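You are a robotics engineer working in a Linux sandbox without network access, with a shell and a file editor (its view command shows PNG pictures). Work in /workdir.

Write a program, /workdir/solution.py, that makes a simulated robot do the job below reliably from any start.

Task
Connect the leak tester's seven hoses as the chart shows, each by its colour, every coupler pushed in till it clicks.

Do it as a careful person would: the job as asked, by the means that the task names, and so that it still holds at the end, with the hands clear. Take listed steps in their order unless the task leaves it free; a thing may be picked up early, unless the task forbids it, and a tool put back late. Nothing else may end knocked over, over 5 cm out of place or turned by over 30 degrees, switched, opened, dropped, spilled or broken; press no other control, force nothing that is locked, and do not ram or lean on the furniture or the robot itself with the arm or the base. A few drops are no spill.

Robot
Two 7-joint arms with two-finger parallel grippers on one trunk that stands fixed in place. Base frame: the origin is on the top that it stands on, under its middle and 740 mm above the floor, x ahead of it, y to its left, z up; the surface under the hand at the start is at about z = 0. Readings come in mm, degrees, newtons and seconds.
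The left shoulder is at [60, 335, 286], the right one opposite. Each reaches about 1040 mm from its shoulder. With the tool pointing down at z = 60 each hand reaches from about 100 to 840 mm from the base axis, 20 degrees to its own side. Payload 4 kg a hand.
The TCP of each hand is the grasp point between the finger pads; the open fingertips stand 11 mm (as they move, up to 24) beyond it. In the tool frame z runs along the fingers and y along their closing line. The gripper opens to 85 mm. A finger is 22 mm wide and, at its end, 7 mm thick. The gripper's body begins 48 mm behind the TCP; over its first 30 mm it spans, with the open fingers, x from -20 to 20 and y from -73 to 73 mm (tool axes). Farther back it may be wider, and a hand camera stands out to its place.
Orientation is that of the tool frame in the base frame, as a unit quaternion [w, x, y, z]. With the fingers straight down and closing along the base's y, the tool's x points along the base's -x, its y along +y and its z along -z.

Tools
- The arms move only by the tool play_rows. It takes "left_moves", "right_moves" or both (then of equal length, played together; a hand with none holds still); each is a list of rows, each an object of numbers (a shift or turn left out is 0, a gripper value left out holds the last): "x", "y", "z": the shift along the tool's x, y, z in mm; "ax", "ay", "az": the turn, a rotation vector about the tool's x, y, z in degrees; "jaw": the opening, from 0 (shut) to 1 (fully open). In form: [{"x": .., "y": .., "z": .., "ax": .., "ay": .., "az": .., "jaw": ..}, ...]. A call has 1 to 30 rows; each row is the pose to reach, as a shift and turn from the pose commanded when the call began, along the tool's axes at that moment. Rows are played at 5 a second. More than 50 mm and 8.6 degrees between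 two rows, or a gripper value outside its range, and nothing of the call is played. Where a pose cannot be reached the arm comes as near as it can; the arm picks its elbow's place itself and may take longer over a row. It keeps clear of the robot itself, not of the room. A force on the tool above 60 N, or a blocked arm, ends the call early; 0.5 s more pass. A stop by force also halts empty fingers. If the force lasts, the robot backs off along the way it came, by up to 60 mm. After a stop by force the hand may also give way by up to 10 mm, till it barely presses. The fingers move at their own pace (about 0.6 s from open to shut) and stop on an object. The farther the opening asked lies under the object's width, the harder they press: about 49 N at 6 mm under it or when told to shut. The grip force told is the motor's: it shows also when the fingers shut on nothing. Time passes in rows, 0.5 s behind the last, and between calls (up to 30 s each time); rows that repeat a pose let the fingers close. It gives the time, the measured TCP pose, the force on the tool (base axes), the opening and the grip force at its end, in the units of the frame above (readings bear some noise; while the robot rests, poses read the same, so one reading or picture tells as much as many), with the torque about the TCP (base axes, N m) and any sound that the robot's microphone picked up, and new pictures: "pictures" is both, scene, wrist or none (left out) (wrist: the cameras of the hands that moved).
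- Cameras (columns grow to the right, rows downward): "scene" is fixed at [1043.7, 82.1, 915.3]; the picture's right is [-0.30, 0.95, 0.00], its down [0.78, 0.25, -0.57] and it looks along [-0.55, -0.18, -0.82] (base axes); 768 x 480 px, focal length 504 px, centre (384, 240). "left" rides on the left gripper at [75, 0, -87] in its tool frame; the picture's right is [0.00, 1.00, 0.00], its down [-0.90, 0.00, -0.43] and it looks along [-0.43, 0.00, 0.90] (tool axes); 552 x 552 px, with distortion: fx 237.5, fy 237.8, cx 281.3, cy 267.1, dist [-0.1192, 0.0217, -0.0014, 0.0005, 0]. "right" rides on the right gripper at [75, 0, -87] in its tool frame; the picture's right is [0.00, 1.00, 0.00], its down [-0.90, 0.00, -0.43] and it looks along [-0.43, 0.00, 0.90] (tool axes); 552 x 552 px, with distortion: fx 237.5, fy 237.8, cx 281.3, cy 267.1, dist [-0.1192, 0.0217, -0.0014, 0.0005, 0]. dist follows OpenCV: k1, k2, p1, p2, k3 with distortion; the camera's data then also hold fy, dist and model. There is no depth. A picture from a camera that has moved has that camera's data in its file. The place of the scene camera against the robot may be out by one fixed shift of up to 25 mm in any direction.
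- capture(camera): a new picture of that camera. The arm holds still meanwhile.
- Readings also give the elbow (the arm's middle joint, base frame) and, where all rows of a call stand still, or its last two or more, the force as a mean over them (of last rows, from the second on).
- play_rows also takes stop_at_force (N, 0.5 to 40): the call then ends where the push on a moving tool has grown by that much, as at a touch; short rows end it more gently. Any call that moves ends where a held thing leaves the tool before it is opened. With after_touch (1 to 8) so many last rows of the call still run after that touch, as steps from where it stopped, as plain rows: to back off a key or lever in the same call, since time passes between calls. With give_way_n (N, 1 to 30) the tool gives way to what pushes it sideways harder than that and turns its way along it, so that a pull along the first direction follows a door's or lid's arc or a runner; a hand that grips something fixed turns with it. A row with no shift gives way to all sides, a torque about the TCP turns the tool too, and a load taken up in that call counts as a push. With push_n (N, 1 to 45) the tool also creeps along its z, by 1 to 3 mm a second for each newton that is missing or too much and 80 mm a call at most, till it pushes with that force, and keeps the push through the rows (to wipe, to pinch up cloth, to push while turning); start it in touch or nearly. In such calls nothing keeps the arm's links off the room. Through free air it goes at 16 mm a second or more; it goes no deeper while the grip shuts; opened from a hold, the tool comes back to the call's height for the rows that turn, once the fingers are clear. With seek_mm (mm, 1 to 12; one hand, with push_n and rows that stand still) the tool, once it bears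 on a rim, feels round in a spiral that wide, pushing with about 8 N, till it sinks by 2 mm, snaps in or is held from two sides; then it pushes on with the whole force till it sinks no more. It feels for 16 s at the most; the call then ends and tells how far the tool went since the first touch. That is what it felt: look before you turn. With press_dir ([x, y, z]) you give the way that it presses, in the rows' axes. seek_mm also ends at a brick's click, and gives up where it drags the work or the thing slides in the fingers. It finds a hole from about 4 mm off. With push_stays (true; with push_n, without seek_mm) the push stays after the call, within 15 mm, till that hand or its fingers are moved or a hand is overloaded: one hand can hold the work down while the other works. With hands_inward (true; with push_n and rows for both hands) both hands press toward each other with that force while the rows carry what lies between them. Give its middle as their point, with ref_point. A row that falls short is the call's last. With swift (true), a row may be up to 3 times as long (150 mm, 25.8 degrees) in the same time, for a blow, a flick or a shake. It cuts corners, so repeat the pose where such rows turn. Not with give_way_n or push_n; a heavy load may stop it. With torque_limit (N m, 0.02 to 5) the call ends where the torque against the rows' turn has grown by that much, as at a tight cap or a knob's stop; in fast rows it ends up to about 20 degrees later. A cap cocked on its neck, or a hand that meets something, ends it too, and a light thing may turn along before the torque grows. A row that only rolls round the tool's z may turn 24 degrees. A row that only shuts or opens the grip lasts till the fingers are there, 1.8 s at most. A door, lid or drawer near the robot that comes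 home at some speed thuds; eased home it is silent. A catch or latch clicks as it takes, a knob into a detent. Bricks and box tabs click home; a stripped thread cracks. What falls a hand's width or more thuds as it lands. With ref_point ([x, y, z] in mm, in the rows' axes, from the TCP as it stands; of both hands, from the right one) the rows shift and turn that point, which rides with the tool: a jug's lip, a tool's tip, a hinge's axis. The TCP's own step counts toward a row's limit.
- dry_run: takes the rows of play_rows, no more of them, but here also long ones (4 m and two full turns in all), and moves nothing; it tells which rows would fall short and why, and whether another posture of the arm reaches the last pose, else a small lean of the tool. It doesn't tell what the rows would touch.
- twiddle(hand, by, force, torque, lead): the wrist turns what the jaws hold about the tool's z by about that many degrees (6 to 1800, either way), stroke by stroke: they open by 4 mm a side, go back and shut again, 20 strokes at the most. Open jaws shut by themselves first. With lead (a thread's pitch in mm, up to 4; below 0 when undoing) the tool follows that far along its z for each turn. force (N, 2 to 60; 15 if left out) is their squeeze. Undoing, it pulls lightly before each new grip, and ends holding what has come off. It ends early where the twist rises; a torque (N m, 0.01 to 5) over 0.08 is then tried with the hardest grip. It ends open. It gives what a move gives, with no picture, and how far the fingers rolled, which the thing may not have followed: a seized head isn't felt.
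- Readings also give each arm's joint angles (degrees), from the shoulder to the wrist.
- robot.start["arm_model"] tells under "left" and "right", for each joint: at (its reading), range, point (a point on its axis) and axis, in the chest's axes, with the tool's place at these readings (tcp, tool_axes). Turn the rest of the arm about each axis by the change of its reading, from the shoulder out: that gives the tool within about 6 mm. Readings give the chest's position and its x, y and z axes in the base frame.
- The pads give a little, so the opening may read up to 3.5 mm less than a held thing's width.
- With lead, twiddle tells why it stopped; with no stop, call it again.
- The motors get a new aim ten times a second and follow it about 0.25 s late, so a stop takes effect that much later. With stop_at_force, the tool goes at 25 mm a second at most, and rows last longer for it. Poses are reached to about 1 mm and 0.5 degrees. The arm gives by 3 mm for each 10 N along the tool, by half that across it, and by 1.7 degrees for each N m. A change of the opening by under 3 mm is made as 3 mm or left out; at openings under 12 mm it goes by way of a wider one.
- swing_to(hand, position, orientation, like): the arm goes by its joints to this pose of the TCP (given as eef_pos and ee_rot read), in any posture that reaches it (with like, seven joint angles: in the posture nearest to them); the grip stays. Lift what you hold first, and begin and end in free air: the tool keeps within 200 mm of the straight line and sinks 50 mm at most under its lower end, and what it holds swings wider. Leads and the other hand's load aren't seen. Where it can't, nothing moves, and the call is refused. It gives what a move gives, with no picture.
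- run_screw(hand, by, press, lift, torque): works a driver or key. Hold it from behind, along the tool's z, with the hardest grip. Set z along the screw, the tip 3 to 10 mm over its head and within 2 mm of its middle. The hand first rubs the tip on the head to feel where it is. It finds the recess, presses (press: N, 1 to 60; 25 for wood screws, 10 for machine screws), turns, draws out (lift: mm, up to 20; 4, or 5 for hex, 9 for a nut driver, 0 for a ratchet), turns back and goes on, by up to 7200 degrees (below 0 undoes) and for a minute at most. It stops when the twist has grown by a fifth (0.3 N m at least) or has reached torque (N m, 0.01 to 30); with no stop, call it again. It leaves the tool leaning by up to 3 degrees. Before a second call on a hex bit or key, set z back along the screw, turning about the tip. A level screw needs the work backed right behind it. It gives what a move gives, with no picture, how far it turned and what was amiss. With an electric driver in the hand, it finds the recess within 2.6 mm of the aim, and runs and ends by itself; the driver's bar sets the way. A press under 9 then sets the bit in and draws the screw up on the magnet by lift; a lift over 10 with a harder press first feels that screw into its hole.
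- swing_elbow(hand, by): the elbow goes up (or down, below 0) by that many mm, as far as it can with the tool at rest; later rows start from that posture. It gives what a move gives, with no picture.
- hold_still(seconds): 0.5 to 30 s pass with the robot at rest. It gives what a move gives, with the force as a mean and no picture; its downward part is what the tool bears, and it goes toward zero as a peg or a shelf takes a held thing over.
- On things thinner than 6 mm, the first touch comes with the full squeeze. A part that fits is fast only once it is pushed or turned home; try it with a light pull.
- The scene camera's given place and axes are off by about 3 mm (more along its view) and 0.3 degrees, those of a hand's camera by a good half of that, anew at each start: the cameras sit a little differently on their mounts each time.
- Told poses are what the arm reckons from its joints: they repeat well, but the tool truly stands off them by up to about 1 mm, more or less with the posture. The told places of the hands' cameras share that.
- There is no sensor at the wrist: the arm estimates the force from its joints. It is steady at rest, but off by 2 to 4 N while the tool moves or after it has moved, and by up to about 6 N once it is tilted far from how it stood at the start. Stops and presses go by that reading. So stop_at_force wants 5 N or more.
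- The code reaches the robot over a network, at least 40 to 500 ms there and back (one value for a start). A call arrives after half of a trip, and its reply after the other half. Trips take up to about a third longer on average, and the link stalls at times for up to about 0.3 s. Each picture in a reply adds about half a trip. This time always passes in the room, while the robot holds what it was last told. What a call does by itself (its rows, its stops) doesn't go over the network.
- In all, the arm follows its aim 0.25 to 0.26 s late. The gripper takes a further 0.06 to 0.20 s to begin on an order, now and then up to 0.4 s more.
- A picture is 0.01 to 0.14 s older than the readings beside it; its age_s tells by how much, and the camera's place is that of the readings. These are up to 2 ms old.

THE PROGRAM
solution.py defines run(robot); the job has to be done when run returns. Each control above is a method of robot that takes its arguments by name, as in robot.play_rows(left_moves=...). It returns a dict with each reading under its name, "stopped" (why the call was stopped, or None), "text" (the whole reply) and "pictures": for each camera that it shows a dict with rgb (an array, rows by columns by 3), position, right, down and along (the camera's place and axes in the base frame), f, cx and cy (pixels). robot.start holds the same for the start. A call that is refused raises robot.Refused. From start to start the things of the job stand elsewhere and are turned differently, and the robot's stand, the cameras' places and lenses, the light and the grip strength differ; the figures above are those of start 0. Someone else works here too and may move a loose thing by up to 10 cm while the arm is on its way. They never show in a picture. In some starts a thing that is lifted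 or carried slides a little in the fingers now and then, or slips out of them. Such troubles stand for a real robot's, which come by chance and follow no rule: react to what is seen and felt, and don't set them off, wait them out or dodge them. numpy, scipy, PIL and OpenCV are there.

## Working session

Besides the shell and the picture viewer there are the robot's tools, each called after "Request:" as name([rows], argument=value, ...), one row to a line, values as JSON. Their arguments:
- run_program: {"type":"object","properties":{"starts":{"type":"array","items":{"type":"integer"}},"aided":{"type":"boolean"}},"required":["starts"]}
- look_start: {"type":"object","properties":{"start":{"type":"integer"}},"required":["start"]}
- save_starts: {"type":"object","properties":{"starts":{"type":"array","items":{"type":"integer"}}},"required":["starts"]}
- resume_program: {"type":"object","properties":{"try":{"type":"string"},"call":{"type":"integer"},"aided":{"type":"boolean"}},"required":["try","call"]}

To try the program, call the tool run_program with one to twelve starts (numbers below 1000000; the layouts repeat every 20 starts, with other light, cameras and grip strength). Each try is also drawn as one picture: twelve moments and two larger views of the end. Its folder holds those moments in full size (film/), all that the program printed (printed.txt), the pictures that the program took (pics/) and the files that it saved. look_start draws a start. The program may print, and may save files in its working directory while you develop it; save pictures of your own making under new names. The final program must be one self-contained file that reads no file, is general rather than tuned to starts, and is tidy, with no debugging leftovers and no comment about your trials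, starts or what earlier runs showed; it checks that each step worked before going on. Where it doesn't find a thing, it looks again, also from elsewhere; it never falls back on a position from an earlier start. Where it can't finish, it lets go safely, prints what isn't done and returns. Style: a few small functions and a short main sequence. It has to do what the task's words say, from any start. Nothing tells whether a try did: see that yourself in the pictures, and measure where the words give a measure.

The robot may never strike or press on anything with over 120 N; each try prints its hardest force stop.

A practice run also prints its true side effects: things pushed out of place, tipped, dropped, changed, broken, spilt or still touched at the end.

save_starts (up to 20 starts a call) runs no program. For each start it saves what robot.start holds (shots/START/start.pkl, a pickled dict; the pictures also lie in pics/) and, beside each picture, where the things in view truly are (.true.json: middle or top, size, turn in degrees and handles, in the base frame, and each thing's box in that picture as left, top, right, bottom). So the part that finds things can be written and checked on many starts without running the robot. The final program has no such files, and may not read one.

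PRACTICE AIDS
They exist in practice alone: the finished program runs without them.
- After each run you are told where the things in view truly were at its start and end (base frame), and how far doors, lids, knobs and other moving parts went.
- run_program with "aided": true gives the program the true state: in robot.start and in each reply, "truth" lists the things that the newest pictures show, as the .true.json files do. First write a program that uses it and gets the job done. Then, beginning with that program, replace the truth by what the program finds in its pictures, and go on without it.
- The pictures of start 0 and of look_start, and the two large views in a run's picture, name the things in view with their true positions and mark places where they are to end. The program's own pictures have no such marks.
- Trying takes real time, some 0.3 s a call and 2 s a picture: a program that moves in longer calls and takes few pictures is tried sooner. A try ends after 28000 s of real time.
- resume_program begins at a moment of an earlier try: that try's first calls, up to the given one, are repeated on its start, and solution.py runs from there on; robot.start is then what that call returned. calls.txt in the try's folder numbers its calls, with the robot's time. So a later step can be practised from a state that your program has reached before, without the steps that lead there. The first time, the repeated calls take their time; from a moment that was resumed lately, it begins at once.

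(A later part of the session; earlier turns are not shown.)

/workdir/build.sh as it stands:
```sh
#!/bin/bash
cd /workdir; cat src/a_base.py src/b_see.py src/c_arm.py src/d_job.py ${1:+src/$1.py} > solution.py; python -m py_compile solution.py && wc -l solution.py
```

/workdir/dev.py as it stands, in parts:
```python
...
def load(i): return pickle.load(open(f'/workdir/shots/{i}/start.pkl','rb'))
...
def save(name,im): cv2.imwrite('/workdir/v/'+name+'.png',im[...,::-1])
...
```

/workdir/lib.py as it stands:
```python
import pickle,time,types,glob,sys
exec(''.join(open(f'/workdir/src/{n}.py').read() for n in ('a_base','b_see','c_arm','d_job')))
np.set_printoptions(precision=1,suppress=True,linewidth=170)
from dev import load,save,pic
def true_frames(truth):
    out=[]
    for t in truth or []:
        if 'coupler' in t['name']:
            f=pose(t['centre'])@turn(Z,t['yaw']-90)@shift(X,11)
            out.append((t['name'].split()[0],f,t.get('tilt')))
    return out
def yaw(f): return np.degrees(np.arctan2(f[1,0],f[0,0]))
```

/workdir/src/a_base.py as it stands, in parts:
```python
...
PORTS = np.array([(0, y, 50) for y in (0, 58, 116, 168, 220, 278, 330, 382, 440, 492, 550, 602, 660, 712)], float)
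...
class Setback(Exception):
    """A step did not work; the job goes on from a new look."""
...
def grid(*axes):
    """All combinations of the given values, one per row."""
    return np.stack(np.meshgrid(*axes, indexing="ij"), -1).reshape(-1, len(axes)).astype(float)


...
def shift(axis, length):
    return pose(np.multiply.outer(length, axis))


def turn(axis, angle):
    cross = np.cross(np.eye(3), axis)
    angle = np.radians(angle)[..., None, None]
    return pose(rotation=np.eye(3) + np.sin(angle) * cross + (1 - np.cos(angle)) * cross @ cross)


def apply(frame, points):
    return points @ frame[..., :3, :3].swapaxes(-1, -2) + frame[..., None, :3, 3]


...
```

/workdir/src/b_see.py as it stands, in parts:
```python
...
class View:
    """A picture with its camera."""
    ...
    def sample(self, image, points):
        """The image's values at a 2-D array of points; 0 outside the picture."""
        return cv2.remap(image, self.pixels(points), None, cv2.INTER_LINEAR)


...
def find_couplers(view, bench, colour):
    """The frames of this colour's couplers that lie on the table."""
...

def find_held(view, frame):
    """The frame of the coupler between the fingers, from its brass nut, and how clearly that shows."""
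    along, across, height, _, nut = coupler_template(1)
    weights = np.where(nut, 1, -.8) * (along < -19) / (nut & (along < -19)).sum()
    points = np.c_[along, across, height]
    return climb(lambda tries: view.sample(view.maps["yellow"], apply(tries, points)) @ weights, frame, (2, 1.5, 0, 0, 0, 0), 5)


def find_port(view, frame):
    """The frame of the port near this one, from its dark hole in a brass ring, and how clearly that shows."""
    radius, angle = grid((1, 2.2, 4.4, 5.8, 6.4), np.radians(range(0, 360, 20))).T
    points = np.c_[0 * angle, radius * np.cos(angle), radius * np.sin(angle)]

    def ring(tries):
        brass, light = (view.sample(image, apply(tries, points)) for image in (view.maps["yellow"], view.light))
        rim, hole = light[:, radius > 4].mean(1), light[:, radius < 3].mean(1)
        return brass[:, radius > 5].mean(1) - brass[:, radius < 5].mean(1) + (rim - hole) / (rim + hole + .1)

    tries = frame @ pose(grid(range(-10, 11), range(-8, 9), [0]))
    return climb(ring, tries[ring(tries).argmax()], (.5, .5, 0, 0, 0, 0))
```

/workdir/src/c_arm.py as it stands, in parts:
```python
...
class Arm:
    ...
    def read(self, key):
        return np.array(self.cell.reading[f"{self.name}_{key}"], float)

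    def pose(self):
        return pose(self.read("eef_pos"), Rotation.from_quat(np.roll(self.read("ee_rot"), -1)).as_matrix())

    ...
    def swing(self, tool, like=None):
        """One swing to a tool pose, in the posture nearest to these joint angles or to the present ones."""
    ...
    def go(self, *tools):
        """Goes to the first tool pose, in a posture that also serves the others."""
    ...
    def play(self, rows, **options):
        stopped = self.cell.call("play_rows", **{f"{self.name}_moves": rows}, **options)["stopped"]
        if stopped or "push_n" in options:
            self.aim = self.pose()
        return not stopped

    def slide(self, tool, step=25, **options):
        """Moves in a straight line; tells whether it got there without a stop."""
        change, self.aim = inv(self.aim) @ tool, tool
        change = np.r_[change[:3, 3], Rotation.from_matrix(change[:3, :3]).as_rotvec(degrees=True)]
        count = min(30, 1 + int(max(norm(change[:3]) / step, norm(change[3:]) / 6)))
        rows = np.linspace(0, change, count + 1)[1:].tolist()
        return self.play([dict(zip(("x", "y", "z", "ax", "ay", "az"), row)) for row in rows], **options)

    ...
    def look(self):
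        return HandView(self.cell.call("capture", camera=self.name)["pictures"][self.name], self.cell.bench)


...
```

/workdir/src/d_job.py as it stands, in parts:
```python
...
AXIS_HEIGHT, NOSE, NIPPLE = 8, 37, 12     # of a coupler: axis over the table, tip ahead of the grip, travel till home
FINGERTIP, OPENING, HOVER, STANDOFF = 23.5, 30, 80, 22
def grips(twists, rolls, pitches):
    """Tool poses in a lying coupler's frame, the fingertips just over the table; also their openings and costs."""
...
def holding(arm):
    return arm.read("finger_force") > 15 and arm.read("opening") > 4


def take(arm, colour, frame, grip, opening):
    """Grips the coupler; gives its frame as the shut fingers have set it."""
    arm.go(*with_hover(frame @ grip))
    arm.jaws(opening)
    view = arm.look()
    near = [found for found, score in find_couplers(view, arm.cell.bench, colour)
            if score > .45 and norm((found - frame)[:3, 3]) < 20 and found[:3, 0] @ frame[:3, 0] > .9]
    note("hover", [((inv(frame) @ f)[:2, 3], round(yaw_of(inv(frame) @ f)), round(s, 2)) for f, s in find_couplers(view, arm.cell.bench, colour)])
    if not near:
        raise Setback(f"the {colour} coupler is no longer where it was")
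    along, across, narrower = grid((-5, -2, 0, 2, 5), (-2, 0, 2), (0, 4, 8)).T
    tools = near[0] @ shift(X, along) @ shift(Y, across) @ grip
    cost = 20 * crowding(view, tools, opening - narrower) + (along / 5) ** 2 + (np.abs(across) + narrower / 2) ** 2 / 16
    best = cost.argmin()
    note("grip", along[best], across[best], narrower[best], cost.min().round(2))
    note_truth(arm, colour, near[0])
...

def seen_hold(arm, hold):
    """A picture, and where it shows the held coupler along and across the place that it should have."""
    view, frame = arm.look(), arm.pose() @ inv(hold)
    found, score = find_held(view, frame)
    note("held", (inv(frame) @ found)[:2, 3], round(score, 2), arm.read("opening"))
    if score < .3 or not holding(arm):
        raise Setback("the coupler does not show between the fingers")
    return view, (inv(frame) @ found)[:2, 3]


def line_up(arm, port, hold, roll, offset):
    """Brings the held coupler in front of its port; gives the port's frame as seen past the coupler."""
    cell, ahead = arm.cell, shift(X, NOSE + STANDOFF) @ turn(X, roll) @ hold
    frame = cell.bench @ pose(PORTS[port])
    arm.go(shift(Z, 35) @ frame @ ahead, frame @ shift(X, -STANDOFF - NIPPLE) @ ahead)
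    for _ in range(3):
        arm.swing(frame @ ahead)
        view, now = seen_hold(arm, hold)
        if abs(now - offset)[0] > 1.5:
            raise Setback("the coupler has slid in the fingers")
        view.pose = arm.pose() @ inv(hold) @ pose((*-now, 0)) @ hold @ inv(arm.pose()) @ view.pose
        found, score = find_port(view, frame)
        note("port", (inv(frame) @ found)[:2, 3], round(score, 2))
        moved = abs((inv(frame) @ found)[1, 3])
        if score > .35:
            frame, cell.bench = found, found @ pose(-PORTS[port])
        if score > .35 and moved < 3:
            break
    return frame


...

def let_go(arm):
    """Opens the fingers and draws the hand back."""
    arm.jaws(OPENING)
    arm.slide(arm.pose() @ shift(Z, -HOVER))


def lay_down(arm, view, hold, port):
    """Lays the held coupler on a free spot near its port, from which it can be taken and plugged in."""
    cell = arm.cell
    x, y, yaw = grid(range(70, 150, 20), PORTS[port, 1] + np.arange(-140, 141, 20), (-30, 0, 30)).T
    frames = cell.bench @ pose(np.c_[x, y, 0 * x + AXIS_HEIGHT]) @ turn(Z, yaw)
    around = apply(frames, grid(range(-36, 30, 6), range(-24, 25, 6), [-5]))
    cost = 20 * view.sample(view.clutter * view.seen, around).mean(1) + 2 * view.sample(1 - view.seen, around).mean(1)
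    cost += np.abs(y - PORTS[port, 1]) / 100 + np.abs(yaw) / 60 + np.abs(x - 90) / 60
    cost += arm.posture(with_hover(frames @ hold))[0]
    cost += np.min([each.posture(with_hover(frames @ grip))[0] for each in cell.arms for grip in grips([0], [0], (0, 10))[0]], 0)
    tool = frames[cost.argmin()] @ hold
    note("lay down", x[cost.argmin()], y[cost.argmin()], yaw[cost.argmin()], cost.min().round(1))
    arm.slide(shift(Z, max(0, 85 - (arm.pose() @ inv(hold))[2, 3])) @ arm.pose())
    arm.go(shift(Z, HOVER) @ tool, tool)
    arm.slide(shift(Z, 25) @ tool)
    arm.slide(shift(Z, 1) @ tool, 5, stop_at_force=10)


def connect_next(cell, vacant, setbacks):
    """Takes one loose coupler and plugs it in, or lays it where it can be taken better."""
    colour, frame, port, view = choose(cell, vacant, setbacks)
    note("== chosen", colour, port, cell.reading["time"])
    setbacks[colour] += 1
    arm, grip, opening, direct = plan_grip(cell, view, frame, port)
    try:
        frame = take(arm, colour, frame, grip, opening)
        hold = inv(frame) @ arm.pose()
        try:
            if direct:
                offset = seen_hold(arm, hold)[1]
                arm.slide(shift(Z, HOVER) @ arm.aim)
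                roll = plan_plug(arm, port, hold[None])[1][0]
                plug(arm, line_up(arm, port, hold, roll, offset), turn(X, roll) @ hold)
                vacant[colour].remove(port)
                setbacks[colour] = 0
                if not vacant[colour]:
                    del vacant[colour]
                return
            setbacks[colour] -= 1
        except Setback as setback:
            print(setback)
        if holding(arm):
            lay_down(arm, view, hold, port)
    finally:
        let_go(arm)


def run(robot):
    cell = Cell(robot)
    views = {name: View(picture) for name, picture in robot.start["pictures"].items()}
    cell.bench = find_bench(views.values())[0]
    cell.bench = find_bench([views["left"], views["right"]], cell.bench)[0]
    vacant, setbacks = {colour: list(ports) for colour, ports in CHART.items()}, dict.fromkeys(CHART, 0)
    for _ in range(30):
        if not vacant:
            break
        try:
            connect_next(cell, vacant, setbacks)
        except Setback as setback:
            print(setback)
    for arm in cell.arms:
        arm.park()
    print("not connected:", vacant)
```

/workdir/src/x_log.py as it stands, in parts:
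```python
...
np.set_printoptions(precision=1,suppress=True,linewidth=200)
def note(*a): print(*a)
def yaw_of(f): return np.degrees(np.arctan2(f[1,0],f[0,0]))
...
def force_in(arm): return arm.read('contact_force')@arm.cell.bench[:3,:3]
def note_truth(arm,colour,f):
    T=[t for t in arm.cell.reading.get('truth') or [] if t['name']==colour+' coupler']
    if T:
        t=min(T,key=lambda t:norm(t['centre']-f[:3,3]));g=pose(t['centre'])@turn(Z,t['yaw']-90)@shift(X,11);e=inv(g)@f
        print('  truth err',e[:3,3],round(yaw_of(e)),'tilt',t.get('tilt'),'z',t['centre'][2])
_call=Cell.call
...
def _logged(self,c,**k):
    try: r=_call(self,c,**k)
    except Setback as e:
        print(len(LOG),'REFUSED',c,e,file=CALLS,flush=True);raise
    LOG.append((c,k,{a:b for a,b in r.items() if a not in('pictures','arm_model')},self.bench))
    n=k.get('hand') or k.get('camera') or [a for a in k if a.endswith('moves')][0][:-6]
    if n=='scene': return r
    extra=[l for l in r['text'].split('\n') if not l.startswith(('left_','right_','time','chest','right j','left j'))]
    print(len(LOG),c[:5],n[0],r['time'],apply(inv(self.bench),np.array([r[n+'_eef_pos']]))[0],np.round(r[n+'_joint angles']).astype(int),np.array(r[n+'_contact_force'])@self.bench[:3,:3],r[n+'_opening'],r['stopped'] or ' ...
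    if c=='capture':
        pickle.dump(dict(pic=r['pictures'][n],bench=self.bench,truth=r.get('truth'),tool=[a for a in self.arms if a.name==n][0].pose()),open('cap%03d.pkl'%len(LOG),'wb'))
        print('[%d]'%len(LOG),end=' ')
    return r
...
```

View /workdir/v/a.png

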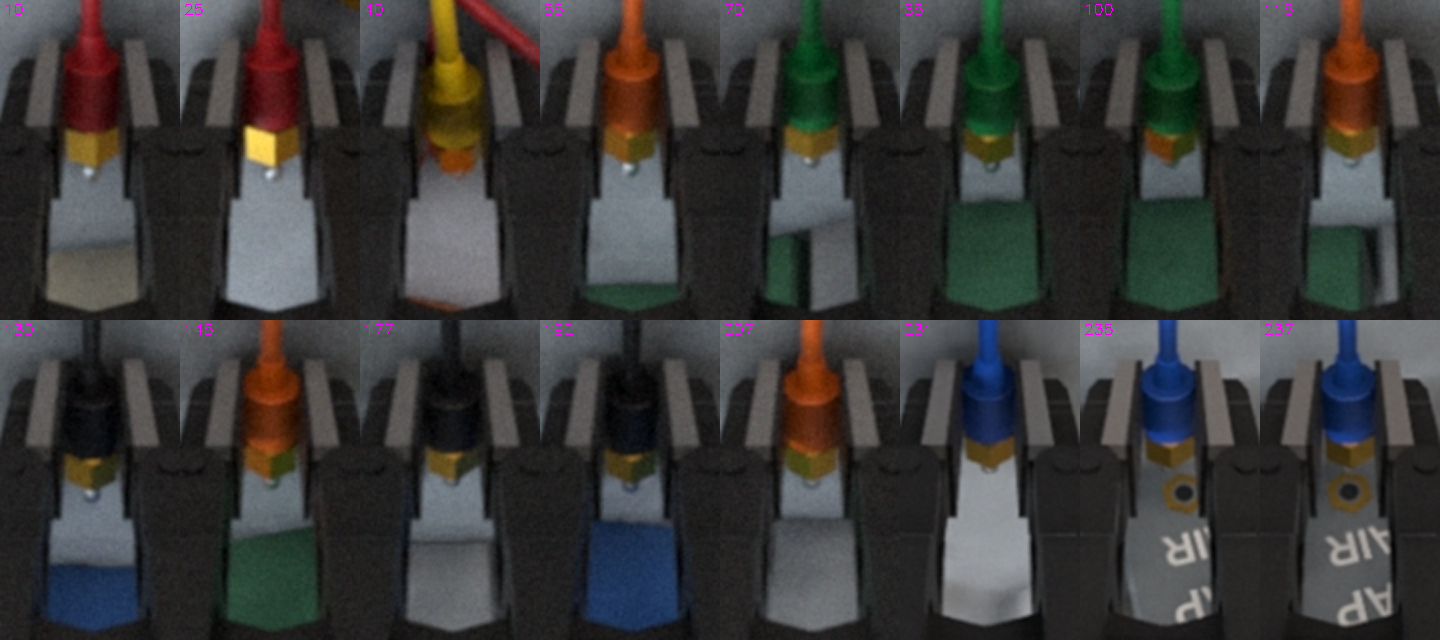

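```bash
cd /workdir && grep -v loose runs/009_start1/printed.txt | cut -c1-200 | grep -A22 '^\[231\]'; sed -n 231,262p runs/009_start1/log.txt | cut -c1-260; grep "truth err" runs/009_start1/printed.txt | awk '{printf "%s;", $0}' | sed 's/truth err//g; s/  */ /g'
```

```text
[231] held [ 7.5 -0.8] 0.36 15.6
[235] held [7.8 0.5] 0.35 15.6
port [-4.4 -5.6] 0.93
[237] held [ 7.7 -0.2] 0.35 15.6
port [-0.6 -0.1] 1.06
probe 0 0 0.6 [-0.2 -0.5] [0.7 2.3 0.1]
probe 0 3 0.1 [0.6 2. ] [-0.9  2.9 -1.8]
probe 0 -3 -5.0 [ 0.4 -3.1] [ 3.4  0.7 -0.2]
probe 2.5 0 -4.9 [3.  0.5] [4.4 2.  0.3]
probe -2.5 0 -4.1 [-1.5  0. ] [ 3.2  1.3 -0.9]
the coupler did not click in
lay down 90.0 100.0 0.0 1.5
== chosen white 1 411.6
plan True right [inf 3.5] [ 0.  0. 15.]
[263] hover [(array([0.9, 0.1]), 0, np.float64(0.69)), (array([ 0.8, 74. ]), -12, np.float64(0.67))]
grip 2.0 -2.0 0.0 0.98
  truth err [ 1.7 -0.1 -1. ] 1 tilt 91 z 9.0
[267] held [ 7.2 -0.2] 0.41 15.6
[271] held [6.6 0.4] 0.4 15.6
port [0.9 0.1] 1.0
probe 0 0 0.5 [ 0.4 -0. ] [ 1.5  0.1 -0.6]
probe 0 3 -5.1 [0.6 2.5] [1.7 0.3 0.8]
probe 0 -3 -5.3 [ 0.3 -2.4] [4.7 1.4 0.3]
231 captu r 374.5 [151.8  11.2  28.2] [ -6  35  -3 132   4  29 -18] [2.3 1.6 1.9] 15.6  
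232 play_ r 376.7 [151.6  11.6 108.6] [ -7  22  -4 128   2  46 -16] [ 3.4  1.4 -0.4] 15.6  []
233 swing r 379.3 [ 64.1   4.6 104.6] [  7  20   0 136  -5  44 -50] [3.7 1.1 1.2] 15.6  []
234 swing r 380.7 [63.8  4.6 69.8] [ 13  27   7 138 -11  37 -44] [ 2.9 -1.1 -0.9] 15.6  []
235 captu r 380.7 [63.8  4.6 69.8] [ 13  27   7 138 -11  37 -44] [ 2.9 -1.1 -0.9] 15.6  
236 swing r 382.2 [64.5  4.8 69.5] [ 13  26   7 139 -11  36 -44] [ 4.5  0.4 -2.2] 15.6  []
237 captu r 382.2 [64.5  4.8 69.5] [ 13  26   7 139 -11  36 -44] [ 4.5  0.4 -2.2] 15.6  
238 swing r 383.9 [47.4  4.4 69.1] [ 15  26   6 141 -12  34 -45] [ 4.7 -1.1  1. ] 15.6  []
239 play_ r 385.5 [41.8  4.7 69.1] [ 16  26   5 141 -13  34 -46] [0.7 2.3 0.1] 15.6 stopped in row 5 (right hand): the force on the tool changed by as much as was asked; the commanded pose now lies on the row's line, as far along as the tool got ["stopped in r
240 play_ r 386.6 [49.   5.1 70. ] [ 16  26   6 141 -12  35 -46] [4.7 2.1 0.7] 15.6  []
241 swing r 387.6 [47.3  5.4 72.6] [ 16  25   6 141 -12  35 -46] [3.7 1.5 1.4] 15.6  []
242 play_ r 389.4 [42.   5.4 71.7] [ 17  25   6 142 -12  34 -46] [-0.9  2.9 -1.8] 15.6 stopped in row 5 (right hand): the force on the tool changed by as much as was asked; the commanded pose now lies on the row's line, as far along as the tool got ["stopped i
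243 play_ r 390.6 [48.2  4.2 73.6] [ 15  25   6 141 -12  35 -45] [3.7 0.6 0.2] 15.6  []
244 swing r 391.7 [47.5  5.3 66.6] [ 15  26   6 141 -12  34 -45] [2.2 0.6 0.4] 15.6  []
245 play_ r 393.1 [47.1  5.3 66.6] [ 16  26   6 141 -12  33 -46] [ 3.4  0.7 -0.2] 15.6 stopped in row 3 (right hand): the force on the tool changed by as much as was asked; the commanded pose now lies on the row's line, as far along as the tool got ["stopped i
246 play_ r 394.0 [47.5  5.3 66.5] [ 15  26   6 141 -13  34 -45] [4.1 0.7 0.5] 15.6  []
247 swing r 395.0 [47.2  7.6 70. ] [ 16  26   6 140 -12  35 -46] [ 4.   2.7 -0.4] 15.6  []
248 play_ r 396.4 [47.2  7.9 70.2] [ 16  26   6 141 -12  34 -46] [4.4 2.  0.3] 15.6 stopped in row 3 (right hand): the force on the tool changed by as much as was asked; the commanded pose now lies on the row's line, as far along as the tool got ["stopped in r
249 play_ r 397.4 [47.3  7.3 68.8] [ 16  26   6 141 -12  34 -45] [ 4.5  2.5 -0.2] 15.6  []
250 swing r 398.3 [47.2  2.8 70.2] [ 15  25   6 142 -12  34 -45] [ 4.1  3.  -0.5] 15.6  []
251 play_ r 399.8 [46.2  3.4 69.7] [ 16  25   6 141 -12  34 -46] [ 3.2  1.3 -0.9] 15.6 stopped in row 4 (right hand): the force on the tool changed by as much as was asked; the commanded pose now lies on the row's line, as far along as the tool got ["stopped i
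252 play_ r 400.7 [47.4  1.5 69.5] [ 15  25   6 142 -12  34 -45] [2.6 0.1 1.3] 15.6  []
253 play_ r 402.3 [ 48.    0.2 104.7] [ 15  18   7 140 -10  43 -46] [ 3.  -1.3 -0.2] 15.6  []
254 swing r 403.9 [ 95.2 101.9 108.1] [  9  22   0 127 -14  44 -42] [ 3.7  1.4 -0.2] 15.6  []
255 play_ r 405.2 [ 94.9 101.   53.2] [  7  31  -1 130 -17  33 -38] [ 3.  -1.1 -0.6] 15.6  []
256 play_ r 406.8 [ 94.8 101.7  43.7] [  7  32  -2 130 -18  31 -38] [ 3.7 -0.2  0.4] 15.6 stopped in row 4 (right hand): the force on the tool changed by as much as was asked; the commanded pose now lies on the row's line, as far along as the tool got ["stoppe
257 play_ r 408.0 [ 94.9 101.8  43.7] [  7  32  -2 130 -18  31 -38] [ 4.  -0.   0.7] 30.0  []
258 play_ r 409.5 [116.4 106.8 121. ] [  7  22   2 123 -13  48 -41] [2.1 0.1 0.8] 30.0  []
259 swing r 411.6 [ 95.   92.9 179.9] [ 20   4   1 130   0  47 -64] [2.1 0.4 0. ] 30.0  []
260 captu r 411.6 [ 95.   92.9 179.9] [ 20   4   1 130   0  47 -64] [2.1 0.4 0. ] 30.0  
261 swing r 415.4 [211.1 140.4 103.9] [ -3  31  -1 110 -12  52 -31] [ 1.6  2.1 -0.7] 30.0  []
262 play_ r 416.3 [211.  140.5 104. ] [ -3  31  -1 110 -12  52 -31] [ 1.4  2.  -0.7] 30.0  []
 [ 0.6 0.7 -1. ] -2 tilt 91 z 9.0; [-0.3 1.4 0. ] -1 tilt 91 z 8.0; [0.4 1.7 0. ] -1 tilt 91 z 8.0; [ 0.1 1.2 -1. ] 0 tilt 88 z 9.0; [-0.7 0.7 0. ] -3 tilt 91 z 8.0; [2. 0.4 0. ] 0 tilt 91 z 8.0; [0.7 1.4 0. ] -2 tilt 91 z 8.0; [ 1.1 0.3 -1. ] 0 tilt 88 z 9.0; [ 1.9 1.3 -1. ] 0 tilt 91 z 9.0; [ 0.8 0.2 -1. ] -1 tilt 91 z 9.0; [-0. -0.3 0. ] 1 tilt 91 z 8.0; [ 1.7 -0.1 -1. ] 1 tilt 91 z 9.0; [2. 0.5 0. ] 0 tilt 91 z 8.0; [-0.5 1. 0. ] 0 tilt 92 z 8.0; [0.4 1.5 0. ] 0 tilt 90 z 8.0; [ 1.2 1. -1. ] -2 tilt 91 z 9.0; [-0.3 0.9 0. ] -1 tilt 90 z 8.0; [-0.3 1.4 -1. ] 1 tilt 87 z 9.0; [0.3 1.5 0. ] 1 tilt 90 z 8.0; [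 2.9 0.5 -1. ] -1 tilt 91 z 9.0; [ 2. 0.5 -1. ] 0 tilt 91 z 9.0;
```

```bash
cd /workdir && python - <<'EOF'
s=open('src/b_see.py').read()
a=s.index('def find_held');b=s.index('def find_port')
s=s[:a]+'''def held_patch(view, frame):
    """The picture of a held coupler and the fingers beside it, at 4 pixels a mm; rows run along the coupler."""
    points = apply(frame, grid(np.arange(-30, 26, .25), np.arange(-20, 20.1, .25), [5]))
    return cv2.GaussianBlur(view.sample(view.rgb, points.reshape(-1, 161, 3)), (0, 0), 2)


def off_centre(patch):
    """How far to the side the camera shows the middle between the fingers."""
    edges = norm(np.gradient(np.sqrt(patch + 10), axis=1), axis=2)[30:170]
    edges -= edges.mean()
    folds = np.arange(-20, 21)
    return folds[np.argmax([(edges[:, 20 + k:141 + k] * edges[:, 20 + k:141 + k][:, ::-1]).sum() for k in folds])] / 4


def slid(before, after):
    """How far the coupler has moved between two patches of it, and how alike they are."""
    before, after = (patch / (patch.sum(2, keepdims=True) + 40) for patch in (before, after))
    alike = cv2.matchTemplate(after[:, 50:-50], before[32:-32, 50:-50], cv2.TM_CCOEFF_NORMED)
    return (alike.argmax() - 32) / 4, alike.max()


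'''+s[b:]
open('src/b_see.py','w').write(s)
EOF
cat > p8.py <<'EOF'
from lib import *
import re
run='009_start1'
txt=open(f'runs/{run}/printed.txt').read()
ims=[];prev=None
for m in re.finditer(r'chosen (\w+)[^=]*?plan True (\w+) \[.*?\] \[(.*?)\]([^=]*)',txt):
    tw,ro,pi=map(float,m[3].split());hold=grips([0],[ro],[pi])[0][0];P=[]
    for k in re.findall(r'\[(\d+)\] held',m[4]):
        c=pickle.load(open(f'runs/{run}/cap{int(k):03d}.pkl','rb'));v=View(c['pic'])
        P.append(held_patch(v,c['tool']@inv(hold)));ims.append(P[-1].clip(0,255).astype(np.uint8))
        print(k,m[1],m[2],ro,pi,off_centre(P[-1]),slid(P[0],P[-1]) if len(P)>1 else '')
while len(ims)%10: ims.append(ims[0]*0)
save('a',np.vstack([np.hstack(ims[i:i+10]) for i in range(0,len(ims),10)]))
EOF
python p8.py
```

```text
10 red left 4.0 0.0 0.5 
25 red left 4.0 0.0 0.0 
40 yellow left -4.0 0.0 1.25 
55 orange left 4.0 5.0 0.5 
70 green left -0.0 10.0 0.5 
85 green left -0.0 10.0 1.0 
100 green left -0.0 10.0 1.0 
115 orange left -0.0 10.0 0.75 
130 black left -0.0 5.0 0.75 
145 orange left -0.0 10.0 1.0 
177 black left -0.0 10.0 0.75 
192 black left -0.0 10.0 0.75 
207 orange left -0.0 10.0 0.75 
231 blue right -4.0 15.0 0.0 
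235 blue right -4.0 15.0 1.0 (np.float64(0.25), np.float32(0.93340087))
237 blue right -4.0 15.0 0.5 (np.float64(0.0), np.float32(0.9514913))
267 white right 0.0 15.0 0.25 
271 white right 0.0 15.0 0.25 (np.float64(-0.5), np.float32(0.8160127))
302 orange right 0.0 15.0 0.25 
306 orange right 0.0 15.0 0.0 (np.float64(-1.0), np.float32(0.9581757))
349 green left -0.0 10.0 1.0 
364 green left -0.0 10.0 0.75 
379 black left -0.0 10.0 0.5 
401 white left 4.0 5.0 3.5 
416 white left -0.0 5.0 0.75 
438 white left -0.0 10.0 1.25 
453 black left -0.0 10.0 0.75 
468 black left -0.0 10.0 0.75 
```

View /workdir/v/a.png

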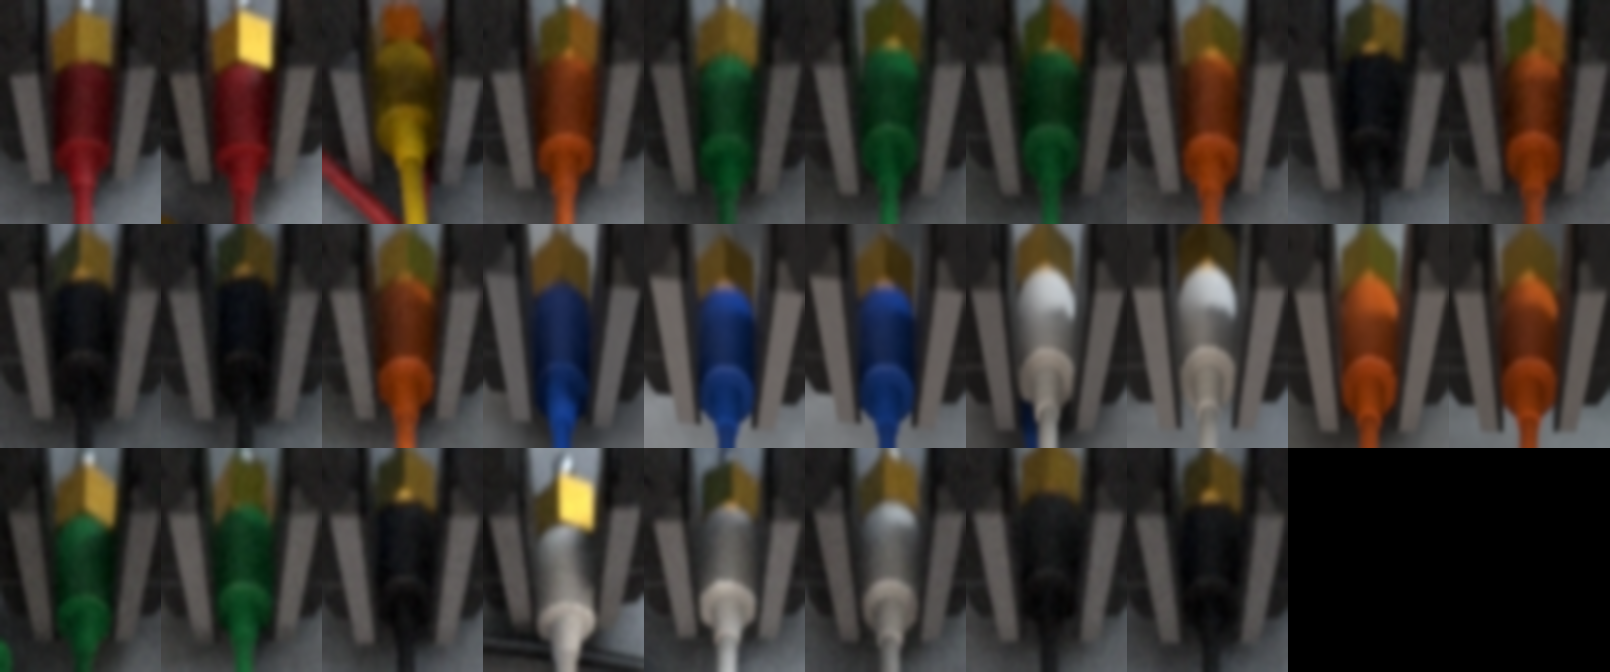

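```bash
cd /workdir && python - <<'EOF'
s=open('src/b_see.py').read()
s=s.replace('''axis=2)[30:170]
    edges -= edges.mean()
''','''axis=2)[70:190]
    edges = edges.clip(0, np.percentile(edges, 92))
    edges -= edges.mean()
''')
open('src/b_see.py','w').write(s)
s=open('src/d_job.py').read()
a=s.index('def seen_hold');b=s.index('def let_go')
s=s[:a]+'''def line_up(arm, port, hold, gripped):
    """Brings the held coupler in front of its port; gives the port's frame as seen past the coupler."""
    cell, ahead = arm.cell, shift(X, NOSE + STANDOFF) @ hold
    frame = cell.bench @ pose(PORTS[port])
    arm.go(shift(Z, 35) @ frame @ ahead, frame @ shift(X, -STANDOFF - NIPPLE) @ ahead)
    for _ in range(3):
        arm.swing(frame @ ahead)
        view = arm.look()
        patch = held_patch(view, arm.pose() @ inv(gripped.hold))
        moved, alike = slid(gripped.patch, patch)
        note("held", off_centre(gripped.patch), off_centre(patch), moved, round(alike, 2), arm.read("opening"))
        if not holding(arm) or abs(moved) > 2 or alike < .5:
            raise Setback("the coupler has slid in the fingers")
        view.pose = pose(-off_centre(patch) * (arm.pose() @ inv(gripped.hold))[:3, 1]) @ view.pose
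        found, score = find_port(view, frame)
        note("port", (inv(frame) @ found)[:2, 3], round(score, 2))
        aside = abs((inv(frame) @ found)[1, 3])
        if score > .35:
            frame, cell.bench = found, found @ pose(-PORTS[port])
        if score > .35 and aside < 3:
            break
    return frame


def plug(arm, frame, hold):
    """Feels for the hole, then pushes the coupler in till it clicks."""
    clicks = arm.cell.clicks
    for y, z in ((0, 0), (0, 3), (0, -3), (2.5, 0), (-2.5, 0)):
        before = frame @ pose((NOSE + 5, y, z)) @ hold
        arm.swing(before)
        note("before", y, z, (inv(frame) @ arm.pose() @ inv(hold))[1:3, 3], force_in(arm))
        arm.slide(frame @ pose((NOSE - 2, y, z)) @ hold, 3)
        for force in (12, 28, 45):
            arm.play([{}] * 3, push_n=force, press_dir=(-hold[0, :3]).tolist())
            depth = NOSE - (inv(frame) @ arm.pose() @ inv(hold))[0, 3]
            note("push", force, round(depth, 1), (inv(frame) @ arm.pose() @ inv(hold))[1:3, 3], force_in(arm), arm.cell.clicks > clicks)
            if arm.cell.clicks > clicks:
                return
            if depth < 2:
                break
        arm.slide(before, 5)
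    raise Setback("the coupler did not click in")


'''+s[b:]
s=s.replace('''                offset = seen_hold(arm, hold)[1]
''','''                import types
                gripped = types.SimpleNamespace(hold=hold, patch=held_patch(arm.look(), frame))
''')
s=s.replace("line_up(arm, port, hold, roll, offset)","line_up(arm, port, turn(X, roll) @ hold, gripped)")
s=s.replace("arm.slide(shift(Z, 1) @ tool, 5, stop_at_force=10)","arm.slide(shift(Z, 2) @ tool, 5, stop_at_force=20)")
s=s.replace("for _ in range(30):","for _ in range(20):")
s=s.replace("round(s, 2)) for f, s in find_couplers(view, arm.cell.bench, colour)])","float(round(s, 2))) for f, s in find_couplers(view, arm.cell.bench, colour)][:2])")
open('src/d_job.py','w').write(s)
s=open('src/x_log.py').read()
s=s.replace("r['stopped'] or '',extra","(r['stopped'] or '')[:70],[e for e in extra if not e.startswith('stopped')]")
s=s.replace("def note(*a): print(*a)","NOTES=open('notes.txt','w')\n_print=print\ndef print(*a,file=None,**k):\n    k['flush']=True\n    if file is None and isinstance(a[0],(Setback,str)) and not str(a[0]).startswith(('[','  truth')): _print(*a,**k)\n    _print(*a,file=file or NOTES,**k)\ndef note(*a): _print(*[str(x).replace('array','') for x in a],file=NOTES,flush=True)")
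open('src/x_log.py','w').write(s)
EOF
python p8.py | awk '{printf "%s:%s ", $1,$6}'; ./build.sh x_log
```

```text
10:0.5 25:0.25 40:1.25 55:0.5 70:0.5 85:1.0 100:1.0 115:0.75 130:1.0 145:1.0 177:0.75 192:0.75 207:0.75 231:0.0 235:0.75 237:0.5 267:0.0 271:0.0 302:0.25 306:0.0 349:1.0 364:0.75 379:0.5 401:0.25 416:0.75 438:1.25 453:0.75 468:0.75 708 solution.py
```

Request:
run_program(starts=[1,0,4], aided=true)

```text
start 1: the program ran to its end; ended at 666 s after 445 calls; force stops 1, the hardest at 71 N; side effects: none; picture: runs/010_start1/film.png
truly, at the start (base frame, mm): blue hose middle [377.0, -346.0, 3.0]; blue coupler middle [273.0, -340.0, 8.0], turned 72.0 degrees; blue coupler middle [292.0, -291.0, 8.0], turned 72.0 degrees; white hose middle [471.0, -326.0, 5.0]; white coupler middle [387.0, -271.0, 8.0], turned 43.0 degrees; white coupler middle [416.0, -239.0, 9.0], turned 46.0 degrees; black hose middle [434.0, -235.0, 4.0]; black coupler middle [343.0, -188.0, 8.0], turned 47.0 degrees; black coupler middle [378.0, -149.0, 8.0], turned 48.0 degrees; green hose middle [488.0, -141.0, 4.0]; green coupler middle [432.0, -55.0, 8.0], turned 19.0 degrees; green coupler middle [481.0, -39.0, 8.0], turned 19.0 degrees; orange hose middle [659.0, -59.0, 3.0]; orange coupler middle [578.0, 4.0, 8.0], turned 38.0 degrees; orange coupler middle [619.0, 35.0, 8.0], turned 38.0 degrees; yellow hose middle [746.0, 14.0, 4.0]
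truly, at the end (base frame, mm): blue hose middle [377.0, -346.0, 3.0]; blue coupler middle [273.0, -340.0, 8.0], turned 72.0 degrees; blue coupler middle [292.0, -291.0, 8.0], turned 72.0 degrees; white hose middle [361.0, -229.0, 16.0]; white coupler middle [252.0, -255.0, 8.0], turned 88.0 degrees; white coupler middle [297.0, -140.0, 51.0], turned 43.0 degrees; black hose middle [428.0, -154.0, 18.0]; black coupler middle [321.0, -133.0, 8.0], turned 61.0 degrees; black coupler middle [376.0, -62.0, 50.0], turned 45.0 degrees; green hose middle [496.0, -91.0, 19.0]; green coupler middle [412.0, -25.0, 50.0], turned 45.0 degrees; green coupler middle [477.0, 10.0, 8.0], turned 29.0 degrees; orange hose middle [562.0, -36.0, 17.0]; orange coupler middle [450.0, 12.0, 50.0], turned 46.0 degrees; orange coupler middle [614.0, 82.0, 8.0], turned 0.0 degrees; yellow hose middle [672.0, 72.0, 21.0]
the coupler did not click in
the yellow coupler is no longer where it was
something is in the way beside the green coupler
the coupler has slid in the fingers
the coupler has slid in the fingers
the coupler has slid in the fingers
the right arm was stopped: stopped (right hand): the arm was blocked (hand on something outside); the commanded pose is now the measured one
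the right arm was stopped: stopped (right hand): the force on the tool passed its limit at 71 N (the readings are from after the stop); the commanded pose is now the measured one
the coupler did not click in
the coupler did not click in
the coupler has slid in the fingers
the coupler has slid in the fingers
not connected: {'blue': [0, 2], 'white': [1], 'black': [4], 'green': [8], 'orange': [10], 'yellow': [9]}

start 0: the program ran to its end; ended at 578 s after 442 calls; force stops 0; side effects: none; picture: runs/010_start0/film.png
truly, at the start (base frame, mm): blue hose middle [358.0, -405.0, 4.0]; blue coupler middle [272.0, -349.0, 8.0], turned 42.0 degrees; blue coupler middle [310.0, -314.0, 8.0], turned 42.0 degrees; white hose middle [334.0, -336.0, 5.0]; white coupler middle [260.0, -265.0, 8.0], turned 32.0 degrees; white coupler middle [303.0, -239.0, 8.0], turned 30.0 degrees; black hose middle [442.0, -185.0, 4.0]; black coupler middle [356.0, -130.0, 8.0], turned 43.0 degrees; black coupler middle [393.0, -95.0, 8.0], turned 43.0 degrees; green hose middle [546.0, -88.0, 4.0]; green coupler middle [457.0, -38.0, 8.0], turned 46.0 degrees; green coupler middle [493.0, 0.0, 8.0], turned 46.0 degrees; orange hose middle [669.0, 1.0, 4.0]; orange coupler middle [567.0, -1.0, 8.0], turned 76.0 degrees; orange coupler middle [579.0, 49.0, 8.0], turned 76.0 degrees; yellow hose middle [743.0, 78.0, 6.0]
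truly, at the end (base frame, mm): blue hose middle [358.0, -404.0, 4.0]; blue coupler middle [271.0, -350.0, 8.0], turned 42.0 degrees; blue coupler middle [317.0, -307.0, 8.0], turned 38.0 degrees; white hose middle [353.0, -255.0, 29.0]; white coupler middle [241.0, -316.0, 10.0], turned 100.0 degrees; white coupler middle [298.0, -139.0, 50.0], turned 45.0 degrees; black hose middle [419.0, -165.0, 20.0]; black coupler middle [334.0, -103.0, 50.0], turned 45.0 degrees; black coupler middle [386.0, -70.0, 8.0], turned 38.0 degrees; green hose middle [498.0, -95.0, 21.0]; green coupler middle [414.0, -27.0, 51.0], turned 44.0 degrees; green coupler middle [491.0, 8.0, 8.0], turned 23.0 degrees; orange hose middle [640.0, 33.0, 20.0]; orange coupler middle [532.0, 2.0, 8.0], turned 89.0 degrees; orange coupler middle [572.0, 126.0, 50.0], turned 43.0 degrees; yellow hose middle [747.0, 101.0, 10.0]
the coupler did not click in
the coupler did not click in
the coupler did not click in
the yellow coupler is no longer where it was
something is in the way beside the green coupler
the coupler did not click in
the yellow coupler is no longer where it was
something is in the way beside the blue coupler
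something is in the way beside the green coupler
the yellow coupler is no longer where it was
something is in the way beside the white coupler
the coupler did not click in
the right arm was stopped: stopped (right hand): the held thing left the tool; the commanded pose is now the measured one
something is in the way beside the green coupler
the blue coupler is no longer where it was
not connected: {'blue': [0, 2], 'white': [1], 'green': [8], 'orange': [7, 10], 'yellow': [9, 12]}

start 4: the program ran to its end; ended at 802 s after 520 calls; force stops 0; side effects: none; picture: runs/010_start4/film.png
truly, at the start (base frame, mm): blue hose middle [312.0, -379.0, 3.0]; blue coupler middle [232.0, -314.0, 8.0], turned 36.0 degrees; blue coupler middle [274.0, -283.0, 8.0], turned 36.0 degrees; white hose middle [393.0, -354.0, 4.0]; white coupler middle [345.0, -263.0, 8.0], turned 13.0 degrees; white coupler middle [396.0, -251.0, 8.0], turned 13.0 degrees; black hose middle [494.0, -164.0, 5.0]; black coupler middle [391.0, -151.0, 8.0], turned 69.0 degrees; black coupler middle [412.0, -106.0, 9.0], turned 69.0 degrees; green hose middle [549.0, -137.0, 5.0]; green coupler middle [474.0, -75.0, 8.0], turned 36.0 degrees; green coupler middle [504.0, -42.0, 8.0], turned 37.0 degrees; orange hose middle [631.0, -55.0, 4.0]; orange coupler middle [534.0, -20.0, 8.0], turned 56.0 degrees; orange coupler middle [564.0, 23.0, 8.0], turned 56.0 degrees; yellow hose middle [694.0, -15.0, 4.0]
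truly, at the end (base frame, mm): blue hose middle [312.0, -379.0, 3.0]; blue coupler middle [232.0, -314.0, 8.0], turned 36.0 degrees; blue coupler middle [274.0, -283.0, 8.0], turned 36.0 degrees; white hose middle [362.0, -226.0, 19.0]; white coupler middle [260.0, -212.0, 8.0], turned 63.0 degrees; white coupler middle [298.0, -139.0, 50.0], turned 45.0 degrees; black hose middle [459.0, -135.0, 30.0]; black coupler middle [337.0, -105.0, 49.0], turned 45.0 degrees; black coupler middle [504.0, -9.0, 12.0], turned -1.0 degrees; green hose middle [510.0, -50.0, 34.0]; green coupler middle [490.0, 52.0, 51.0], turned 44.0 degrees; green coupler middle [412.0, -25.0, 50.0], turned 45.0 degrees; orange hose middle [560.0, -10.0, 51.0]; orange coupler middle [450.0, 12.0, 50.0], turned 47.0 degrees; orange coupler middle [559.0, 104.0, 17.0], turned 36.0 degrees; yellow hose middle [652.0, 88.0, 39.0]
the coupler did not click in
the coupler did not click in
something is in the way beside the red coupler
the coupler did not click in
the coupler did not click in
the left arm was stopped: stopped (left hand): the arm was blocked; the commanded pose is now the measured one
the coupler did not click in
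the left arm was stopped: stopped (left hand): the arm was blocked; the commanded pose is now the measured one
the fingers did not shut on the green coupler alone
the orange coupler is no longer where it was
the coupler has slid in the fingers
the coupler did not click in
out of the right arm's reach
not connected: {'blue': [0, 2], 'white': [1], 'black': [5], 'orange': [10], 'red': [13]}
```

```bash
cd /workdir && grep -v loose runs/010_start1/notes.txt | cut -c1-150 | grep -v "^before" | head -150
```

```text
== chosen red 13 11.5
plan True left [5.5 inf] [-0.  4.  0.]
[6] hover [(([0., 0.]), 0, 0.78), (([  3.6, -49.5]), -2, 0.77)]
grip 0.0 0.0 0.0 0.0
[10] [14] held 0.5 0.25 0.0 0.97 15.2
port [ 0.4 -5.3] 1.12
[16] held 0.5 1.0 -0.5 0.95 15.2
port [-0.6 -0.4] 1.05
push 12 5.8 [-0.4  0.3] [ 6.6  1.3 -4.8] False
push 28 7.7 [-0.9  1. ] [ 28.4   6.9 -10.9] False
push 45 7.9 [-0.9  2.1] [ 34.    3.9 -11.3] False
push 12 8.8 [-0.5  1.9] [16.   4.1 -9.4] True
== chosen yellow 12 45.5
plan True left [inf inf] [-0. -4.  0.]
plan False left [2.5 6. ] [ -0.  -0. -10.]
[32] hover [(([-0.5, -0.6]), -2, 0.71), (([ -4.3, -75. ]), 3, 0.66)]
grip 2.0 2.0 0.0 1.64
lay down 90.0 600.0 0.0 1.8
== chosen yellow 12 68.5
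plan True left [5.8 inf] [-0. -0.  0.]
[46] hover [(([-0.3, -1. ]), -1, 0.57), (([-18.4, -59.9]), 174, 0.43)]
grip 2.0 2.0 0.0 1.99
[50] [54] held 0.25 1.0 -1.75 0.73 15.6
port [0.2 0.2] 1.2
push 12 1.1 [-0.8 -0. ] [12.5  1.3 -6.1] False
push 12 0.8 [-0.4  3.9] [12.5  3.5 -6.1] False
push 12 4.2 [-0.1 -3.1] [10.9  3.3 -5.2] False
push 28 8.0 [-0.5 -2.7] [ 23.5   4.  -10.1] False
push 45 8.3 [-0.8 -1.5] [ 34.    2.2 -13.3] False
push 12 8.3 [-0.2 -2.9] [ 15.    0.3 -13.7] False
push 28 8.4 [-0.5 -2.1] [ 28.    4.  -16.9] False
push 45 8.0 [-0.5 -1.4] [ 35.4  -0.7 -17.4] False
push 12 10.7 [-0.3 -2. ] [ 14.4   7.7 -11.6] True
== chosen red 11 120.3
plan True left [2.9 inf] [ 0.  4. 10.]
[84] hover [(([0.6, 0.3]), 3, 0.64)]
grip 0.0 0.0 0.0 0.0
[88] [92] held 0.25 0.5 -1.0 0.92 15.6
port [ 0.2 -0. ] 1.0
push 12 4.0 [-0.7  0.9] [10.7 -0.7 -3. ] False
push 28 7.0 [-1.1  1.9] [25.3  2.7 -7.6] False
push 45 7.2 [-1.3  2.8] [29.6 -1.6 -4.9] False
push 12 3.5 [-0.9  2.6] [ 9.1 -0.5 -5.6] False
push 28 4.8 [-1.5  5.9] [24.8  0.5 -6.1] False
push 45 5.2 [-1.7  7.6] [27.9 -1.9 -2.5] False
push 12 4.5 [-0.6 -0.6] [ 8.5 -0.1 -1.2] False
push 28 8.5 [-0.8 -0.1] [24.2  3.4 -4.7] False
push 45 8.8 [-0.8  1.3] [27.9 -0.8 -2.4] False
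push 12 4.7 [-0.3 -1.3] [ 8.6 -0.8 -5.6] False
push 28 8.6 [-0.7 -0.3] [ 23.4   0.4 -10.5] False
push 45 8.9 [-0.7  0.9] [28.8 -3.7 -6.2] False
push 12 1.8 [-3.   0.6] [12.5  1.9 -4.3] False
the coupler did not click in
lay down 70.0 562.0 -30.0 2.1
== chosen yellow 9 184.0
plan True left [4.5 7. ] [ 0. -4.  5.]
[131] hover [(([-14.5,   1.4]), 176, 0.48), (([-5.3,  1.1]), 171, 0.31)]
the yellow coupler is no longer where it was
== chosen red 11 196.3
plan True left [2.7 5.8] [ 0. -0.  5.]
[138] hover [(([-0.,  0.]), 1, 0.76)]
grip 0.0 0.0 0.0 0.0
[142] [146] held 0.75 1.0 -0.25 0.85 15.2
port [-0.1  0.3] 0.99
push 12 3.8 [-0.8  0.7] [ 9.3  0.6 -3.8] False
push 28 7.1 [-1.   1.6] [ 25.4   3.5 -10.8] False
push 45 7.2 [-1.1  2.7] [ 30.1  -1.3 -10.1] False
push 12 1.0 [-0.1  3. ] [10.7  0.6 -5.7] False
push 12 3.6 [-0.7 -0.8] [ 9.9  0.1 -3.4] False
push 28 7.5 [-1.   0.1] [24.8  2.5 -5.7] False
push 45 8.0 [-1.3  1.3] [28.8 -0.8 -4.3] False
push 12 8.0 [-0.9 -0.4] [13.9 -1.6 -6.8] False
push 28 8.3 [-1.3  1.1] [ 28.2  -0.6 -10.7] False
push 45 8.5 [-1.2  2. ] [30.5 -4.1 -9.8] False
push 12 11.1 [-1.3  0.1] [12.9  4.2 -6. ] True
== chosen orange 7 250.6
plan True right [3.9 3.8] [ 0. -0. 10.]
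[181] hover [(([ 2.5, -1.1]), 0, 0.78), (([ 0.9, 48.5]), 2, 0.72)]
grip 0.0 0.0 0.0 0.0
  truth err [ 3.3 -0.2 -1. ] -2 tilt 91 z 9.0
[185] [189] held 0.25 0.0 -1.75 0.9 15.6
port [ 3.5 -0.9] 1.16
push 12 3.2 [-0.4  0.1] [10.9  0.1 -2. ] False
push 28 6.6 [-0.4  0.3] [22.2 -1.4 -1.7] False
push 45 12.7 [-0.5  0.9] [32.1 -2.3 -2.3] True
== chosen green 6 295.1
plan True right [3.3 2. ] [ 0.  0. 15.]
[201] hover [(([ 1. , 50.6]), 0, 0.73), (([ 1.2, -0.6]), 0, 0.71)]
grip 0.0 0.0 0.0 0.0
  truth err [2.8 0.8 0. ] -1 tilt 91 z 8.0
[205] [209] held 1.0 0.0 0.0 0.91 15.6
port [0.6 0.1] 1.14
push 12 5.5 [-0.  -0.5] [ 7.4 -0.4 -0.3] False
push 28 9.9 [-0.8  0.3] [21.8 -1.3 -0.7] False
push 45 14.5 [-0.3  0.2] [38.  -2.9 -0.9] True
== chosen green 8 323.7
plan True right [3.3 2.1] [ 0.  0. 15.]
[221] hover [(([ 0.3, -1.2]), 2, 0.7)]
grip 0.0 -2.0 0.0 2.8
  truth err [3.4 0.1 0. ] -1 tilt 90 z 8.0
something is in the way beside the green coupler
== chosen orange 10 335.9
plan True right [4.  2.4] [ 0. -0. 10.]
[230] hover [(([1.3, 0.7]), -1, 0.79), (([149.6, -43.9]), -128, 0.11)]
grip 0.0 0.0 0.0 0.0
  truth err [3.7 1.7 0. ] -2 tilt 90 z 8.0
[234] [238] held 1.75 0.0 -2.75 0.6 15.6
the coupler has slid in the fingers
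lay down 70.0 550.0 0.0 1.5
== chosen yellow 9 366.1
plan True right [5.9 5.2] [-0. -0.  0.]
[249] hover [(([0.4, 0.6]), 0, 0.6), (([-6.5,  0.5]), 177, 0.35)]
grip 2.0 0.0 0.0 0.19
[253] [257] held -1.0 -0.5 2.25 0.77 15.6
the coupler has slid in the fingers
lay down 90.0 452.0 0.0 1.0
== chosen orange 10 397.2
plan True right [3.3 2.3] [ 0.  0. 15.]
[268] hover [(([0.5, 0.2]), -1, 0.7)]
grip 0.0 0.0 0.0 0.0
  truth err [2.4 1.5 0. ] -1 tilt 90 z 8.0
[272] [276] held 1.25 0.0 2.5 0.67 16.0
the coupler has slid in the fingers
lay down 130.0 530.0 0.0 1.9
the right arm was stopped: stopped (right hand): the arm was blocked (hand on something outside); the commanded pose is now the measured one
the right arm was stopped: stopped (right hand): the force on the tool passed its limit at 71 N (the readings are from after the stop); the commanded 
== chosen black 5 431.9
plan True right [4.1 1.6] [ 0.  0. 15.]
[290] hover [(([  1.3, -51.1]), 0, 0.69), (([ 1. , -0.1]), -3, 0.68)]
grip 0.0 0.0 0.0 0.0
  truth err [ 4.1 -0.7  0. ] -3 tilt 91 z 8.0
[294] [298] held 0.0 0.5 -1.5 0.91 15.6
port [-0.8 -0.4] 1.15
push 12 2.0 [0.1 0.7] [10.3 -0.6  0.6] False
push 12 0.4 [-0.3  2.4] [11.2 -0.5 -2.8] False
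push 12 -0.4 [-0.1 -2.5] [11.9  0.  -0.2] False
push 12 2.0 [1.  0.3] [10.5 -2.9  1.5] False
push 12 1.8 [-0.3  0.8] [10.2  2.5  2.3] False
the coupler did not click in
lay down 90.0 278.0 0.0 0.5
== chosen white 3 483.5
plan True right [inf 1.6] [ 0.  0. 15.]
[329] hover [(([ 18.6, -87.1]), 26, 0.68), (([1.5, 0.2]), 2, 0.66)]
grip 2.0 -2.0 0.0 1.45
  truth err [ 1.3  1.  -1. ] 2 tilt 89 z 9.0
[333] [337] held 0.25 0.0 -1.0 0.86 15.6
port [-0.6  0.4] 1.19
push 12 5.4 [ 0.1 -0.1] [ 9.1 -1.5 -0.3] False
push 28 9.1 [-0.   0.3] [23.9 -4.1 -0.8] False
push 45 14.2 [ 0.2 -0.4] [41.2 -8.  -2.6] True
```

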